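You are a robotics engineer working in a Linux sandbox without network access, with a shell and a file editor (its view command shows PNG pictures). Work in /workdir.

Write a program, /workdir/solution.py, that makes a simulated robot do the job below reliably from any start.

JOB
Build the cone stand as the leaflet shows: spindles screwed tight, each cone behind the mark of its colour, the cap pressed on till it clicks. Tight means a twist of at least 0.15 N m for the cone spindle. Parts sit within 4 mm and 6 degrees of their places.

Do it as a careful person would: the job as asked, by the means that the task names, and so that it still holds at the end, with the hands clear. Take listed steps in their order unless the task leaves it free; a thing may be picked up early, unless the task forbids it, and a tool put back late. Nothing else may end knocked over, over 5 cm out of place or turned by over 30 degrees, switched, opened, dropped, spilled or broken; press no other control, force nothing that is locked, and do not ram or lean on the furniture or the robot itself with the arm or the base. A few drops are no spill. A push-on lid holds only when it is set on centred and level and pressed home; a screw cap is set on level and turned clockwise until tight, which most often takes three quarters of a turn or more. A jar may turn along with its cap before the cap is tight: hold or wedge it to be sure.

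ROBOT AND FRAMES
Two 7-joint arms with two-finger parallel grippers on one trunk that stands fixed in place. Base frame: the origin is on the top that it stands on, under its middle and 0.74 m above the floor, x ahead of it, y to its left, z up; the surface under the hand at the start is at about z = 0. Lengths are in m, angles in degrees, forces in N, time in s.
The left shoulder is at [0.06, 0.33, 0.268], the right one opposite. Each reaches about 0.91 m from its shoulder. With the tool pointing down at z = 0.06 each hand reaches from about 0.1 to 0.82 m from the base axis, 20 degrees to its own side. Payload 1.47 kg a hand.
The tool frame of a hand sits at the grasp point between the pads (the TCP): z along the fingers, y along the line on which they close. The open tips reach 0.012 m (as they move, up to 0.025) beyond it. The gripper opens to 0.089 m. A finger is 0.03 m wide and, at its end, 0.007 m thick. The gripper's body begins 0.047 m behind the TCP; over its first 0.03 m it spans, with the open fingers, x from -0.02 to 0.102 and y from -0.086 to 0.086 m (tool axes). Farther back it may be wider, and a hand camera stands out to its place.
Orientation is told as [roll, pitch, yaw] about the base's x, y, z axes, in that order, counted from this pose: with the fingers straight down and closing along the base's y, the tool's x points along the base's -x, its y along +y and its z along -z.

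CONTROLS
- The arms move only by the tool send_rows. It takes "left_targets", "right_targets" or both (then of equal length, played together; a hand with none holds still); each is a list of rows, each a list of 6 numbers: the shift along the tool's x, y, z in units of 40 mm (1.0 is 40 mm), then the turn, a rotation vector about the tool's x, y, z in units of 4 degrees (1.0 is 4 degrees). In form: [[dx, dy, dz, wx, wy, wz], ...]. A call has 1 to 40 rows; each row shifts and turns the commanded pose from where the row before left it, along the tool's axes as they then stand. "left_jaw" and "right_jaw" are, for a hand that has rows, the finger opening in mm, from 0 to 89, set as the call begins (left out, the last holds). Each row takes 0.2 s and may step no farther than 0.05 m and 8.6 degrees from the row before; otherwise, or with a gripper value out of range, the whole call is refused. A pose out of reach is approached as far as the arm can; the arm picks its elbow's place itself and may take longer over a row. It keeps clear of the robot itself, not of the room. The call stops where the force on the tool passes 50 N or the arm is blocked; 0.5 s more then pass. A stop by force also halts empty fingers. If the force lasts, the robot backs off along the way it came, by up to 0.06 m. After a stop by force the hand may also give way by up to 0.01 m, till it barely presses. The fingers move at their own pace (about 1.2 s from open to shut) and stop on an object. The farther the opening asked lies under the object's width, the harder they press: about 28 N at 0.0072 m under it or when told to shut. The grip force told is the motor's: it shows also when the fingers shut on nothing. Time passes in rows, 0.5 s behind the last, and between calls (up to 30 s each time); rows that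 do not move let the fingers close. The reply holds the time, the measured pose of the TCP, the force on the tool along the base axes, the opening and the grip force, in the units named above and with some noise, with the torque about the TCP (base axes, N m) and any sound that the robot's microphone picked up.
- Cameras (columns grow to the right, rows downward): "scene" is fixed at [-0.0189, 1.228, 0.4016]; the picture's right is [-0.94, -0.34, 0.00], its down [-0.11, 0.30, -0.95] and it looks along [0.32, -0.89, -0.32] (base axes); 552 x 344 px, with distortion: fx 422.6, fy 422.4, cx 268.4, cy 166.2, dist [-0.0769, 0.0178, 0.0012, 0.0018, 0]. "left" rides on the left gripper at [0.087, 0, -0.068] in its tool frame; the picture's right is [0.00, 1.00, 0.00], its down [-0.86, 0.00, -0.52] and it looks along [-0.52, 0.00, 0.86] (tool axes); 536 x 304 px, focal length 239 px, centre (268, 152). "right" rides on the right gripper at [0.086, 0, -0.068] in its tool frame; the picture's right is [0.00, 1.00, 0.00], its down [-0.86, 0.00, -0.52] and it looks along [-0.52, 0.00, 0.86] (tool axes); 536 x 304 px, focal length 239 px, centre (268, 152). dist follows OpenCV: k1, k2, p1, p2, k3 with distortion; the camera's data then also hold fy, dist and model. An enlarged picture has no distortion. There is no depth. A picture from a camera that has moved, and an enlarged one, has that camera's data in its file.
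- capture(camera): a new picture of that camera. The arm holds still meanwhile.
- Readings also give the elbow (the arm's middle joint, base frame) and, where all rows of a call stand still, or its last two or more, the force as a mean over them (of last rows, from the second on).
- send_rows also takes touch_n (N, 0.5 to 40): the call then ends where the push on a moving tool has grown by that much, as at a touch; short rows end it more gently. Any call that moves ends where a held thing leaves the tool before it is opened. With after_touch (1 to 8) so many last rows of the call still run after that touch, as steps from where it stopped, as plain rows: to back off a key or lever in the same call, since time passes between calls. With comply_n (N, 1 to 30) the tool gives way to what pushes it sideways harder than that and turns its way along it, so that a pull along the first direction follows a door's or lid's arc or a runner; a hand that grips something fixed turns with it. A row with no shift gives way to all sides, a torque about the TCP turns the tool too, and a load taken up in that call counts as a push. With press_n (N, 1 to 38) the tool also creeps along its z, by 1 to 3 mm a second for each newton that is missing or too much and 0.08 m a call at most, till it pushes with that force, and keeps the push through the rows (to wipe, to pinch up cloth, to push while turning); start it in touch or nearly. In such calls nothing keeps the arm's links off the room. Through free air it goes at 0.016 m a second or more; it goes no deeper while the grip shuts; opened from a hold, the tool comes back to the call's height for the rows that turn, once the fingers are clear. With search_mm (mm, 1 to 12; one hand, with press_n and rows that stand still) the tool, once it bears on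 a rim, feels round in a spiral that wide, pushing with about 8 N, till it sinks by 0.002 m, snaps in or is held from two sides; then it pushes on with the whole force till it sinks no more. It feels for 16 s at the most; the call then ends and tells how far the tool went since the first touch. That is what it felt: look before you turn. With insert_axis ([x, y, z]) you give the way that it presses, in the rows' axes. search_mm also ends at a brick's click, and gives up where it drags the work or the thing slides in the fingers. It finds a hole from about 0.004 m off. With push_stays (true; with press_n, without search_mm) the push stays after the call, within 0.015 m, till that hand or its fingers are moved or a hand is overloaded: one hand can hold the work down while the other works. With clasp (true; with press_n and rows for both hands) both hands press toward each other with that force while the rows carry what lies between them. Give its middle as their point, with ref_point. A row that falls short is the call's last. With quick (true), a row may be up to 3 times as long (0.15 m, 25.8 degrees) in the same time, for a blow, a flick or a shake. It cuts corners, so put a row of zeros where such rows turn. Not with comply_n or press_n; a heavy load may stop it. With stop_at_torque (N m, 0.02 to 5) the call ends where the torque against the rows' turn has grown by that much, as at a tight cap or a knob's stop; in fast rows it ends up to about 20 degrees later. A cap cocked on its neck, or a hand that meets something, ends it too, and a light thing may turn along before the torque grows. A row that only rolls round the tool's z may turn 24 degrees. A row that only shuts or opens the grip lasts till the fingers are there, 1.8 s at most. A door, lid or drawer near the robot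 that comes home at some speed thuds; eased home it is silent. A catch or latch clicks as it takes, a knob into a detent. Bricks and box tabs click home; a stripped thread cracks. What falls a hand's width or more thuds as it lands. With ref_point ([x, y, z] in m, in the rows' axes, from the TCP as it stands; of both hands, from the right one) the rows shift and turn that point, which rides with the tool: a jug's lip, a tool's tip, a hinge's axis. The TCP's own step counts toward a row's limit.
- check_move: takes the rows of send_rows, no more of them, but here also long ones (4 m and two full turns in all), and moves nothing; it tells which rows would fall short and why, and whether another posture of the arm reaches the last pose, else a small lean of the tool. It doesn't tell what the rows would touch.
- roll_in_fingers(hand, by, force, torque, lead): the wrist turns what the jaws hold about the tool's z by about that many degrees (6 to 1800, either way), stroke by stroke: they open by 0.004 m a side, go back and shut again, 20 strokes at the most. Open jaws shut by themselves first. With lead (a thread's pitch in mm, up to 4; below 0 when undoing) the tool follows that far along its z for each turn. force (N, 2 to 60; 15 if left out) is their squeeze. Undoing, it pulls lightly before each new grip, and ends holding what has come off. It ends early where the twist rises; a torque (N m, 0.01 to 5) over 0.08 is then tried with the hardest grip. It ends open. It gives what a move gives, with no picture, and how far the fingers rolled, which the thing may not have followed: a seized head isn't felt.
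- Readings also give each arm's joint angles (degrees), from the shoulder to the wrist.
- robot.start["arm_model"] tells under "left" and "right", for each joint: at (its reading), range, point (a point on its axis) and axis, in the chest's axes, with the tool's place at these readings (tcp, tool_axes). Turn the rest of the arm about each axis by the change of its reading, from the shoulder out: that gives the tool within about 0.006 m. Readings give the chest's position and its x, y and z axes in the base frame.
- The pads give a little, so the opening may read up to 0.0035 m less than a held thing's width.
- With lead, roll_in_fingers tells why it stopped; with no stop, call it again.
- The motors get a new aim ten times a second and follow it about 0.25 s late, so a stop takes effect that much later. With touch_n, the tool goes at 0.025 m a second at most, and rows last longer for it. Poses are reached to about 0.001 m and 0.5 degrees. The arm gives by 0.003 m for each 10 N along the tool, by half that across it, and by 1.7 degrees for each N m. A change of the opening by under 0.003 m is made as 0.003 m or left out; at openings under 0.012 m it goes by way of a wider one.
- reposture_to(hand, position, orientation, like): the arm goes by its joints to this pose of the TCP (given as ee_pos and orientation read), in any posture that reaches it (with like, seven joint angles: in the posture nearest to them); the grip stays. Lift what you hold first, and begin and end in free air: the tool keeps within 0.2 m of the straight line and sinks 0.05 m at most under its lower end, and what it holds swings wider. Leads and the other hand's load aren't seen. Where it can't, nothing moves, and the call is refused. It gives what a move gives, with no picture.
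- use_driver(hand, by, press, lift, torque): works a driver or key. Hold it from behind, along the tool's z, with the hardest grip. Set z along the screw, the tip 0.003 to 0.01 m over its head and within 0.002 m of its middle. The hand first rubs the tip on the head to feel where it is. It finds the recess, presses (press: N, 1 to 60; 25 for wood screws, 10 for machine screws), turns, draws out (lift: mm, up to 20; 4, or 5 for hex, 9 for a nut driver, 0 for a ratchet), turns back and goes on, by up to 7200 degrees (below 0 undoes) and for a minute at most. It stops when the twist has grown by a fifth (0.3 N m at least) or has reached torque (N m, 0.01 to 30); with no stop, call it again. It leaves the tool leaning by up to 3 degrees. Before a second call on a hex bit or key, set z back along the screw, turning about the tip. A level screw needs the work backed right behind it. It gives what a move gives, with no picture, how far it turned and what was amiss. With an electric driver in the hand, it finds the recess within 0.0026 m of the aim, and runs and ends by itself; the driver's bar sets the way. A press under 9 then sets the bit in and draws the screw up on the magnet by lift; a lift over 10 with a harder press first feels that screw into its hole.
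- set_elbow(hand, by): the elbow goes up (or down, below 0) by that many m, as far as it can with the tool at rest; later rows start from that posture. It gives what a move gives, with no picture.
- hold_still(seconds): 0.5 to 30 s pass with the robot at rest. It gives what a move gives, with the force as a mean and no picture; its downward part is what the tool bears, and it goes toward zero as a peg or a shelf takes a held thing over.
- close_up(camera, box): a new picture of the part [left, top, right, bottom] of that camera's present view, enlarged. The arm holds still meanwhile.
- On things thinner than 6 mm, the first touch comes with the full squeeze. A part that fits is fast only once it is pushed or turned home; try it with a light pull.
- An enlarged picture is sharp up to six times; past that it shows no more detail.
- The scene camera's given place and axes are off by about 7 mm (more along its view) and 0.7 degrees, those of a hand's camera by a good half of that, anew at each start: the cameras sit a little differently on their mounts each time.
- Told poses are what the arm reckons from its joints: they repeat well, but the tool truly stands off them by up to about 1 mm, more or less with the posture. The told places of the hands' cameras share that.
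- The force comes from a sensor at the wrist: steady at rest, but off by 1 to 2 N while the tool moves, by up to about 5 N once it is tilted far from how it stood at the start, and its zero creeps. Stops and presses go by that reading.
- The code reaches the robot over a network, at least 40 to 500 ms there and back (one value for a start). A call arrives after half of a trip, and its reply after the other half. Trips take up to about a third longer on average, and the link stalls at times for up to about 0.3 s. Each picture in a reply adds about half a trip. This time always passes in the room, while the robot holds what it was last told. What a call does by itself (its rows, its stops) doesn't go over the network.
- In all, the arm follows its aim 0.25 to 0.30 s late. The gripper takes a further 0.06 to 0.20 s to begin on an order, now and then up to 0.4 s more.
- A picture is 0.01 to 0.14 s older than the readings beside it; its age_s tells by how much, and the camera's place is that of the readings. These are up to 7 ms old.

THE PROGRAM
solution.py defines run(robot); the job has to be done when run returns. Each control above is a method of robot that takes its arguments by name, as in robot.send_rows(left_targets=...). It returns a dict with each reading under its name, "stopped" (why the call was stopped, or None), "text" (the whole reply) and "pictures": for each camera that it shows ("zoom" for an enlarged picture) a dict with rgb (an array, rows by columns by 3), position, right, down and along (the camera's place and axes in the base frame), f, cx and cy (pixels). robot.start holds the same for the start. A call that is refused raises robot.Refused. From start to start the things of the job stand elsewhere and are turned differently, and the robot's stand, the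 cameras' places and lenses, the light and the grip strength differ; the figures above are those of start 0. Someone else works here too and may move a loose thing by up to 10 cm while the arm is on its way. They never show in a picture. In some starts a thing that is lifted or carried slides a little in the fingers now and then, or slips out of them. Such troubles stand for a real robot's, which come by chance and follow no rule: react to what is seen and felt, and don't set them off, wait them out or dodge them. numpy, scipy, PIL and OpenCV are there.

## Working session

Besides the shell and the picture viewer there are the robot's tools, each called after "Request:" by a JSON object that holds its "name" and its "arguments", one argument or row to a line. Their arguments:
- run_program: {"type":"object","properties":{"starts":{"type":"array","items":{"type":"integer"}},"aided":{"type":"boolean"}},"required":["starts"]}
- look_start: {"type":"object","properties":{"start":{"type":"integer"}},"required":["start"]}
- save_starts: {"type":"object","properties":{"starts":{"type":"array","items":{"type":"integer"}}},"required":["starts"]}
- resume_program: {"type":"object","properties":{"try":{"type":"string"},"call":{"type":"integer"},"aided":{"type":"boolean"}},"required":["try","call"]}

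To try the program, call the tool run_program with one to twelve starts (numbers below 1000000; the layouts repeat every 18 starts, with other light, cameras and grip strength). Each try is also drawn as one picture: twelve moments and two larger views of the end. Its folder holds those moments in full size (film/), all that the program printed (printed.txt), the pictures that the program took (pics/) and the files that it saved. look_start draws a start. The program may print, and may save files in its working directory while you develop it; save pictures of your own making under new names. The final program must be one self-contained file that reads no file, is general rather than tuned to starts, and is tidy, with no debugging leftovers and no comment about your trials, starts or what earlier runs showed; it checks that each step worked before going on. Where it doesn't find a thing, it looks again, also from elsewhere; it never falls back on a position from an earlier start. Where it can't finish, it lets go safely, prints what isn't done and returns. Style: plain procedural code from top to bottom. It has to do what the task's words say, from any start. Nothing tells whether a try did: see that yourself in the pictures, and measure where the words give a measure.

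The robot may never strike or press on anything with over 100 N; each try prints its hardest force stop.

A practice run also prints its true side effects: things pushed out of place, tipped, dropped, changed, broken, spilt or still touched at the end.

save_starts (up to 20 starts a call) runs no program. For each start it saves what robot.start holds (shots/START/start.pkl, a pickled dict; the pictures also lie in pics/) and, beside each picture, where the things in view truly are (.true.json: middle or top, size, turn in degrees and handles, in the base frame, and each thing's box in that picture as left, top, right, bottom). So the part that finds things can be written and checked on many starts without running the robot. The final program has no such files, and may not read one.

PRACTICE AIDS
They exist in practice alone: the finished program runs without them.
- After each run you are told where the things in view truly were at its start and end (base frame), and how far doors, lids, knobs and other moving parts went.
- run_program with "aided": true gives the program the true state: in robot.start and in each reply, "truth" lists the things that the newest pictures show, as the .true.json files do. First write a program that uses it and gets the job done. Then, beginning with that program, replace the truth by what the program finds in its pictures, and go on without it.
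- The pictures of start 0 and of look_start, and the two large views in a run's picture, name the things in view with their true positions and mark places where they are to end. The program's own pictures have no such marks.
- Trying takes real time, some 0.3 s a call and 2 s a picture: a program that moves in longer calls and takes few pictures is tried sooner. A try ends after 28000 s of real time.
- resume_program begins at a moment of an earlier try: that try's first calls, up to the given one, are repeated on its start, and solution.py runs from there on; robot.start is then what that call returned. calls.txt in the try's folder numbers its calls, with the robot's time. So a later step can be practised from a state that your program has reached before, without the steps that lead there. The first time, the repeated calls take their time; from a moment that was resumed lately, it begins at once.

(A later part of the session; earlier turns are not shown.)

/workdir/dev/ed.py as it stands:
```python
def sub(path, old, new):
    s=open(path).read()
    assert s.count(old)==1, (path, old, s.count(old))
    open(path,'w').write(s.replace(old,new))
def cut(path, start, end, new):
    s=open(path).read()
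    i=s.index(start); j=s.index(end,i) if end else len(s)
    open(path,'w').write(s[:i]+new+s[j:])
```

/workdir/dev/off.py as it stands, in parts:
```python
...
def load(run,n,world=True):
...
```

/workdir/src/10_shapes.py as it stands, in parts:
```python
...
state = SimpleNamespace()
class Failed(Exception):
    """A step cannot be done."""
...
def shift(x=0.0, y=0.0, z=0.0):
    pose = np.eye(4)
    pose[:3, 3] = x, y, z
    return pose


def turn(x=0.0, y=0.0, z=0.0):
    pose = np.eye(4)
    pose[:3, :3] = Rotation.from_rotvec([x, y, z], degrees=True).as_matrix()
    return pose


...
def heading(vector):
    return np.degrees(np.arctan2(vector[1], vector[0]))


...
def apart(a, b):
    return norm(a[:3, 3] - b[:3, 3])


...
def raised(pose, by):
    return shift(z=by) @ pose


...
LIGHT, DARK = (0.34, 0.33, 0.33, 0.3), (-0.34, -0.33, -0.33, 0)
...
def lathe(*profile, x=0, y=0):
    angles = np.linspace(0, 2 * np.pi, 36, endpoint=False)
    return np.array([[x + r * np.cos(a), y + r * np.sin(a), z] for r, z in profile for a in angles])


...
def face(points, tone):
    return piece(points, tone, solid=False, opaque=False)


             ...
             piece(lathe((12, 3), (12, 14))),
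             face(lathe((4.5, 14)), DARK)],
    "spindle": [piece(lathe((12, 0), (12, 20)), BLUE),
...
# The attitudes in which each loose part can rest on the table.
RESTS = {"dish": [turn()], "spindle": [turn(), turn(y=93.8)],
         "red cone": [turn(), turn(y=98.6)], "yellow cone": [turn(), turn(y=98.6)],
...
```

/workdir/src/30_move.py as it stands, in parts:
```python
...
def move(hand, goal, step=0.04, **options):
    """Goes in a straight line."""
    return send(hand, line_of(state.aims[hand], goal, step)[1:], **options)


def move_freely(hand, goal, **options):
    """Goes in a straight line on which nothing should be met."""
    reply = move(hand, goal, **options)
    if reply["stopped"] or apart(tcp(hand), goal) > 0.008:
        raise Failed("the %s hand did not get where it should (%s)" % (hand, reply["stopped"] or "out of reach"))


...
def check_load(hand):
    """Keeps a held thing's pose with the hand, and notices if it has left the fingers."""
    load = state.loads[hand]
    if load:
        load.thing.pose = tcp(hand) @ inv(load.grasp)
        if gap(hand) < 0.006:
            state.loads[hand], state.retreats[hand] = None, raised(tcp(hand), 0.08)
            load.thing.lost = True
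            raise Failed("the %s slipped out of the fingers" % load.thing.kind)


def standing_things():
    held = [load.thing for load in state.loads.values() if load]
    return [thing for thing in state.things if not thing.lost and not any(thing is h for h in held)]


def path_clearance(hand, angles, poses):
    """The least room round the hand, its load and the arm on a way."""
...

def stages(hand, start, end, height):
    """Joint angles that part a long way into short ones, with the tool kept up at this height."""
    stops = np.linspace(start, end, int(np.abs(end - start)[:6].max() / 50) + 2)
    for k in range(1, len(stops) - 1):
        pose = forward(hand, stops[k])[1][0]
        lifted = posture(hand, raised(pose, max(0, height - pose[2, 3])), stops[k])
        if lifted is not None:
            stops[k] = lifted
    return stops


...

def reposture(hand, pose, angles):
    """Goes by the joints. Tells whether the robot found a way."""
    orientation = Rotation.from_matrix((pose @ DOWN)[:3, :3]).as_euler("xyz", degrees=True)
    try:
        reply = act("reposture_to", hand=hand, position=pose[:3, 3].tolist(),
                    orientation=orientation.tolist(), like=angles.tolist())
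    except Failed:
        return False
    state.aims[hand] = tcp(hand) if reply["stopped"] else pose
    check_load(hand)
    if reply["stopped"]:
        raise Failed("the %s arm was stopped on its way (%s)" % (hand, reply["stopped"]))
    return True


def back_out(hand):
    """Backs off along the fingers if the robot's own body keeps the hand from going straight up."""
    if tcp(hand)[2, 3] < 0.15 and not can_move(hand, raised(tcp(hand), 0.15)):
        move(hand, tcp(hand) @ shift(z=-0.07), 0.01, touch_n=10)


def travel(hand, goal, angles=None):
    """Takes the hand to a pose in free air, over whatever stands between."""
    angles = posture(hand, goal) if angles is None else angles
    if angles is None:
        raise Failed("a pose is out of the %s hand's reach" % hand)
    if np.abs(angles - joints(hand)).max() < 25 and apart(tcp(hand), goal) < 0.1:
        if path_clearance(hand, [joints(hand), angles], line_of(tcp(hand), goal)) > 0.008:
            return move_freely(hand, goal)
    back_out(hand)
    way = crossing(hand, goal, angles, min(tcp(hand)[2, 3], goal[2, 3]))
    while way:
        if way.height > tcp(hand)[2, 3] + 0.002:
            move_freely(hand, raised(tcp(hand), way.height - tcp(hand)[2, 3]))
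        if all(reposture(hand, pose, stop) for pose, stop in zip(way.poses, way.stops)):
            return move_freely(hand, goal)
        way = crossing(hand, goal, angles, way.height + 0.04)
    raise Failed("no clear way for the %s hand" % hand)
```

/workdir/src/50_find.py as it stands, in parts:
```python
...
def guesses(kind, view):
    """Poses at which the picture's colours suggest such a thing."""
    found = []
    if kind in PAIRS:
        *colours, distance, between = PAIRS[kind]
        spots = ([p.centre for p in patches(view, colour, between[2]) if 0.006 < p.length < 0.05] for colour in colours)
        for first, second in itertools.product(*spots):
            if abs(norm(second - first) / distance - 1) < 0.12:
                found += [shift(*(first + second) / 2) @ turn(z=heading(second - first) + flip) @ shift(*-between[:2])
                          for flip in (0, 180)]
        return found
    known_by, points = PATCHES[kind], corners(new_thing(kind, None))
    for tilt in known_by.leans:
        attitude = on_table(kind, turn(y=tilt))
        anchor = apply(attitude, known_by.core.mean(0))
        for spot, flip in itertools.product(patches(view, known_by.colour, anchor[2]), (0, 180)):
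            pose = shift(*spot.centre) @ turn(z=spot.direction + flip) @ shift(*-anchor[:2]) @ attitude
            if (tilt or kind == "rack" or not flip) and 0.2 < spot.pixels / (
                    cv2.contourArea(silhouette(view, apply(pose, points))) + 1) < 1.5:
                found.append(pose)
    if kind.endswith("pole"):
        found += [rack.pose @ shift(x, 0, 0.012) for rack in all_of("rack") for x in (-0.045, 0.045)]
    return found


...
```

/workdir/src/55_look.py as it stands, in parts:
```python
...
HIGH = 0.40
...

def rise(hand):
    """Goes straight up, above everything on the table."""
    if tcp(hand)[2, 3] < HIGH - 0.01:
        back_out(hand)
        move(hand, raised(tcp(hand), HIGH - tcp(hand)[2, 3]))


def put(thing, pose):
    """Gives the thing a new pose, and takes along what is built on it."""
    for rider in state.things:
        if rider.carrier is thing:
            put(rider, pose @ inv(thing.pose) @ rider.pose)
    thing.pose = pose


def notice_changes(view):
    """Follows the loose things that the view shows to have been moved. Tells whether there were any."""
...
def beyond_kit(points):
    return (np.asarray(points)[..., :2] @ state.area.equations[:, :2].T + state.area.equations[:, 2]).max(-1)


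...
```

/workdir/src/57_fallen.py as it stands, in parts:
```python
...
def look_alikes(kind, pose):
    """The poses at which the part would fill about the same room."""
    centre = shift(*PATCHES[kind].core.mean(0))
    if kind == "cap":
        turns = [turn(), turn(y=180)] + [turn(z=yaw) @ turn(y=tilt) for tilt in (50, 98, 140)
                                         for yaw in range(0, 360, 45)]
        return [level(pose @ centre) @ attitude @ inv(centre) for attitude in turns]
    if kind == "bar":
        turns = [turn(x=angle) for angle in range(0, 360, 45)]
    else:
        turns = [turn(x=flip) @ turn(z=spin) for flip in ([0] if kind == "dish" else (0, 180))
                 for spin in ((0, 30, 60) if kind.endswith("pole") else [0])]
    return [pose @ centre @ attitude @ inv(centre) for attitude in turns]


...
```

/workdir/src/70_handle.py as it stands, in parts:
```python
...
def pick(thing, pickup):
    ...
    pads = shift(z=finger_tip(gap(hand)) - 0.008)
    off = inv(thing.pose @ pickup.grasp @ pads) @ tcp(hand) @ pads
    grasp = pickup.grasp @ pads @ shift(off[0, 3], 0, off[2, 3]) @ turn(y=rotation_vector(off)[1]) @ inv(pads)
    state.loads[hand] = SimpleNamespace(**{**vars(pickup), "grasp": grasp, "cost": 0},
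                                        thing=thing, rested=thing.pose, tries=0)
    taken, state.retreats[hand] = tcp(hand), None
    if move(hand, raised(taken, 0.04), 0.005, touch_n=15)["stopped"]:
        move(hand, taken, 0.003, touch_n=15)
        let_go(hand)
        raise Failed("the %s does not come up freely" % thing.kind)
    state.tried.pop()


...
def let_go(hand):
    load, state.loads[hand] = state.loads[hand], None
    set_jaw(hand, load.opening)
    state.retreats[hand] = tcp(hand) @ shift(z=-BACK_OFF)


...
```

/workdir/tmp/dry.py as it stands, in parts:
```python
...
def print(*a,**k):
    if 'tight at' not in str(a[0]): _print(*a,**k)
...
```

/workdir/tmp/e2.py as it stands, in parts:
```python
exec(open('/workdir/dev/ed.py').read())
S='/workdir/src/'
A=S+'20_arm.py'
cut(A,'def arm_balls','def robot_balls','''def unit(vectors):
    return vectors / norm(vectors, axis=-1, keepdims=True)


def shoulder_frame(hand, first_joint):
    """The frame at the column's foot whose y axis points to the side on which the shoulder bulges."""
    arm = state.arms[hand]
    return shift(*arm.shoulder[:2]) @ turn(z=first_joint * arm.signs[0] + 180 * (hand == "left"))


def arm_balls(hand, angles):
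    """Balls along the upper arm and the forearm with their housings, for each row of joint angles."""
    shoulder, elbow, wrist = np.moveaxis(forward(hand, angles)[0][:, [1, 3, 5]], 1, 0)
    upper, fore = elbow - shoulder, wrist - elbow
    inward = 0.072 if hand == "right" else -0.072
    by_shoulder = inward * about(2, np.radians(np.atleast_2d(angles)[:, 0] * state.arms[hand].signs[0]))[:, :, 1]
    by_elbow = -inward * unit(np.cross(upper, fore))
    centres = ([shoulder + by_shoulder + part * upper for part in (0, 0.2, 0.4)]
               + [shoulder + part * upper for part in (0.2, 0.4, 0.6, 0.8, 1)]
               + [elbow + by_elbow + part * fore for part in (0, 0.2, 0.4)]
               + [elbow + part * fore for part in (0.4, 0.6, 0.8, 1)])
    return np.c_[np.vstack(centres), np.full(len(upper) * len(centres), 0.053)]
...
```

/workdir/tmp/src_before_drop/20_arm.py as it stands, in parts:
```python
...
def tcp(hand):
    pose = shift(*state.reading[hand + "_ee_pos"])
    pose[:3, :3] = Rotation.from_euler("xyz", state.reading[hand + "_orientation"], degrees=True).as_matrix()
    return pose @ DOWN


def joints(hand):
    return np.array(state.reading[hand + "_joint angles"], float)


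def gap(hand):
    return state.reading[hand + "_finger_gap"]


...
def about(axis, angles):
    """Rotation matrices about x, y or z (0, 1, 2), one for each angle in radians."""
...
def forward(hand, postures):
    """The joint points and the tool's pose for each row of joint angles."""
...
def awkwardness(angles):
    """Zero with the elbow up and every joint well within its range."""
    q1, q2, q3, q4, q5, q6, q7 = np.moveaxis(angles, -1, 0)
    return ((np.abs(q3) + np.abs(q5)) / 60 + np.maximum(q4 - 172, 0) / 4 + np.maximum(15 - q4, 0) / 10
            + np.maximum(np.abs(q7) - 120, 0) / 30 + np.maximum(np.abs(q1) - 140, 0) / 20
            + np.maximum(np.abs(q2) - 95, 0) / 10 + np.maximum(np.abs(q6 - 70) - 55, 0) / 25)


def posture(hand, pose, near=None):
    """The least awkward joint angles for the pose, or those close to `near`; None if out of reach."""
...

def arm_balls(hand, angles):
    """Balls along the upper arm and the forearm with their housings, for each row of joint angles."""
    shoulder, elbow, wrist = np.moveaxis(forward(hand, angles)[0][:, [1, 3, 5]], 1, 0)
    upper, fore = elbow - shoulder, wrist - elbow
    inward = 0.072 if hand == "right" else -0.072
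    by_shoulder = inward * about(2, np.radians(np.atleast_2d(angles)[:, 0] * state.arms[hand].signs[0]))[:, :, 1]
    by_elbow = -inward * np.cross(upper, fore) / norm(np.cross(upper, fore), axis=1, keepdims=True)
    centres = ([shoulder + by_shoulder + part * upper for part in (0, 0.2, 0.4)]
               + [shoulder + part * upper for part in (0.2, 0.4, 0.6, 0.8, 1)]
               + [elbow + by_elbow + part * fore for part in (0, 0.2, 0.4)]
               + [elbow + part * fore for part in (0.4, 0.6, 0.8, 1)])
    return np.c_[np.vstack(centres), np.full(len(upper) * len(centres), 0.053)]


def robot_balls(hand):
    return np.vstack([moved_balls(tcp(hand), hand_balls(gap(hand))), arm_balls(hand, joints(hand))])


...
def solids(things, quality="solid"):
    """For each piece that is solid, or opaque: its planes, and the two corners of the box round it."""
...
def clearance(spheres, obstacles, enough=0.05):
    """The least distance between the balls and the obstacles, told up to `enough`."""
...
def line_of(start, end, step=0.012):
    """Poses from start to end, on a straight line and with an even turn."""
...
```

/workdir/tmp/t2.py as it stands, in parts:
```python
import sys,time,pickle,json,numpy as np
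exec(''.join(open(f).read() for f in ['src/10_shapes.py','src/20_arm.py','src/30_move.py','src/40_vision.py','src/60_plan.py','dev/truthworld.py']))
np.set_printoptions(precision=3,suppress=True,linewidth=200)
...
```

View /workdir/tmp/a.png

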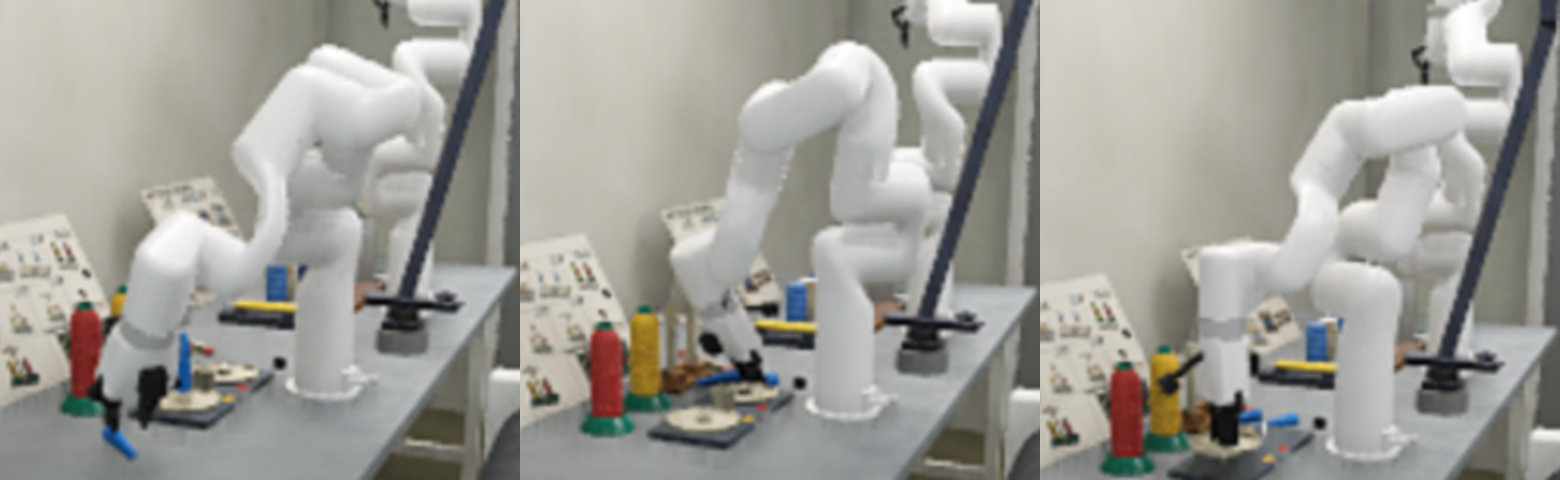

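```bash
cd /workdir && cp -r src tmp/src_run023 && python3 - <<'E'
exec(open('dev/ed.py').read())
# 1 wrist jog
cut('src/20_arm.py','def arm_balls','def robot_balls','''def unit(vectors):
    return vectors / norm(vectors, axis=-1, keepdims=True)


def arm_balls(hand, angles):
    """Balls along the upper arm and the forearm with their housings, for each row of joint angles."""
    shoulder, elbow, wrist, flange, tip = np.moveaxis(forward(hand, angles)[0][:, [1, 3, 5, 6, 7]], 1, 0)
    upper, fore = elbow - shoulder, wrist - elbow
    side = 1 if hand == "left" else -1
    by_shoulder = -0.072 * side * about(2, np.radians(np.atleast_2d(angles)[:, 0] * state.arms[hand].signs[0]))[:, :, 1]
    by_elbow = 0.072 * side * unit(np.cross(upper, fore))
    by_wrist = 0.04 * side * unit(np.cross(flange - wrist, tip - flange))
    centres = ([shoulder + by_shoulder + part * upper for part in (0, 0.2, 0.4)]
               + [shoulder + part * upper for part in (0.2, 0.4, 0.6, 0.8, 1)]
               + [elbow + by_elbow + part * fore for part in (0, 0.2, 0.4)]
               + [elbow + part * fore for part in (0.4, 0.6, 0.8, 1)]
               + [elbow + by_wrist + part * fore for part in (0.7, 0.85, 1)])
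    return np.c_[np.vstack(centres), np.full(len(upper) * len(centres), 0.053)]


''')
# 3 slips
sub('src/30_move.py','''        if gap(hand) < 0.006:''','''        if gap(hand) < 0.006 or "left the tool" in (state.reading["stopped"] or ""):''')
sub('src/70_handle.py','''        let_go(hand)
        raise Failed("the %s does not come up freely"''','''        let_go(hand)
        thing.lost = True
        raise Failed("the %s does not come up freely"''')
# 2 ways
cut('src/30_move.py','def stages','def reposture','''def stages(hand, start, end, height, swerve):
    """Joint angles that part a way into short ones, with the tool kept up at this height.

    In its middle the way bends to one side by `swerve`. None if that is out of reach or leaves the kit's area.
    """
    stops = np.linspace(start, end, int(np.abs(end - start)[:6].max() / 50) + (3 if swerve else 2))
    poses = forward(hand, stops)[1]
    aside = turn(z=heading((poses[-1] - poses[0])[:, 3]))[:3, 1] * swerve
    for k in range(1, len(stops) - 1):
        pose = shift(*aside) @ raised(poses[k], max(0, height - poses[k][2, 3]))
        angles = posture(hand, pose, stops[k])
        if swerve and (angles is None or np.abs(angles - stops[k]).max() > 45 or beyond_kit(pose[:3, 3]) > 0.05):
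            return None
        if angles is not None:
            stops[k] = angles
    return stops


def crossing(hand, goal, angles, lowest):
    """The lowest roomy way to cross over to above the goal. None if all are blocked.

    A load is carried round what stands in the way rather than over it, if that can be.
    """
    start, now, ways = tcp(hand), joints(hand), []
    least = min(0.012, path_clearance(hand, now, start) - 0.002)
    for height in np.arange(lowest, 0.56, 0.025):
        first, last = (raised(pose, max(0, height - pose[2, 3])) for pose in (start, goal))
        begin, end = posture(hand, first, now), posture(hand, last, angles)
        if begin is None or height <= start[2, 3]:
            first, begin = start, now
        for swerve in (0, 0.05, -0.05, 0.1, -0.1) if state.loads[hand] else [0]:
            stops = None if end is None else stages(hand, begin, end, height, swerve)
            if stops is None:
                continue
            way = np.vstack([np.linspace(a, b, int(np.abs(b - a).max() / 3) + 2) for a, b in zip(stops, stops[1:])])
            room = path_clearance(hand, way, forward(hand, way)[1])
            found = SimpleNamespace(height=height, first=first, stops=stops[1:], cost=height / 50 - room,
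                                    poses=[*forward(hand, stops)[1][1:-1], last])
            if room > 0.03:
                return found
            if room > least:
                ways.append(found)
    return min(ways, key=lambda way: way.cost, default=None)


''')
sub('src/30_move.py','''        if way.height > tcp(hand)[2, 3] + 0.002:
            move_freely(hand, raised(tcp(hand), way.height - tcp(hand)[2, 3]))
''','''        if apart(way.first, tcp(hand)) > 0.002:
            move_freely(hand, way.first)
''')
cut('src/55_look.py','def rise','def put','''def rise(hand):
    """Goes straight up, above everything on the table or as far as the arm has room."""
    back_out(hand)
    way, angles = [], joints(hand)
    for pose in line_of(tcp(hand), raised(tcp(hand), max(0, HIGH - tcp(hand)[2, 3])), 0.04)[1:]:
        angles = posture(hand, pose, angles)
        if angles is None or awkwardness(angles) > awkwardness(joints(hand)) + 1.5:
            break
        if clearance(arm_balls(hand, angles), solids(standing_things())) < 0.015:
            break
        way.append(pose)
    if way and apart(way[-1], tcp(hand)) > 0.01:
        move(hand, way[-1])


''')
# 4 dish flip
sub('src/10_shapes.py','''             face(lathe((4.5, 14)), DARK)],''','''             face(lathe((4.5, 0)), DARK),
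             face(lathe((4.5, 14)), DARK)],''')
sub('src/10_shapes.py','''RESTS = {"dish": [turn()], ''','''RESTS = {"dish": [turn(), turn(y=180)], ''')
sub('src/57_fallen.py','''for flip in ([0] if kind == "dish" else (0, 180))
                 for spin''','''for flip in (0, 180)
                 for spin''')
E
grep -n "stopped" src/*.py | head -30; python3 - <<'E'
import pickle
d=pickle.load(open('/workdir/shots/0/start.pkl','rb'));print(d.keys())
E
```

```text
src/30_move.py:17:        if reply["stopped"] or (is_free_of_load and apart(tcp(hand), part[-1]) > 0.003):
src/30_move.py:32:    if reply["stopped"] or apart(tcp(hand), goal) > 0.008:
src/30_move.py:33:        raise Failed("the %s hand did not get where it should (%s)" % (hand, reply["stopped"] or "out of reach"))
src/30_move.py:38:    is_stopped = move(hand, goal, step, touch_n=5)["stopped"]
src/30_move.py:39:    return apart(tcp(hand), goal) < (0.0015 if is_stopped else 0.003)
src/30_move.py:64:        if gap(hand) < 0.006 or "left the tool" in (state.reading["stopped"] or ""):
src/30_move.py:142:    state.aims[hand] = tcp(hand) if reply["stopped"] else pose
src/30_move.py:144:    if reply["stopped"]:
src/30_move.py:145:        raise Failed("the %s arm was stopped on its way (%s)" % (hand, reply["stopped"]))
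src/70_handle.py:51:    if move(hand, raised(taken, 0.04), 0.005, touch_n=15)["stopped"]:
src/70_handle.py:84:    return bool(send(hand, poses, touch_n=push)["stopped"])
src/70_handle.py:98:    if load and move(hand, pose, 0.003, touch_n=6)["stopped"]:
src/70_handle.py:113:    if not move(hand, raised(plan.goal @ load.grasp, 0.008), 0.004, touch_n=4)["stopped"]:
src/70_handle.py:145:    if apart(start, plan.start) > 0.005 or move(hand, start, 0.004, touch_n=5)["stopped"]:
src/80_job.py:126:    if move(hand, raised(goal, entry + 0.005) @ load.grasp, 0.005, touch_n=5)["stopped"]:
src/80_job.py:234:    """Turns the hand about its axis to this angle from the centre pose. Tells whether something stopped it."""
src/80_job.py:238:    return bool(send(hand, poses, **options)["stopped"])
dict_keys(['stopped', 'text', 'time_s', 'left_ee_pos', 'left_orientation', 'left_contact_force', 'left_moment', 'left_finger_gap', 'left_finger_force', 'left_joint angles', 'left_elbow', 'right_ee_pos', 'right_orientation', 'right_contact_force', 'right_moment', 'right_finger_gap', 'right_finger_force', 'right_joint angles', 'right_elbow', 'chest position', 'chest axes', 'pictures', 'arm_model'])
```

```bash
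cd /workdir && ls && wc -l src/*.py
```

```text
dev
pics
runs
shots
solution.py
src
start0
tmp
   211 src/10_shapes.py
   237 src/20_arm.py
   173 src/30_move.py
   222 src/40_vision.py
   147 src/50_find.py
   213 src/55_look.py
   194 src/57_fallen.py
   248 src/60_plan.py
   162 src/70_handle.py
   435 src/80_job.py
  2242 total
```

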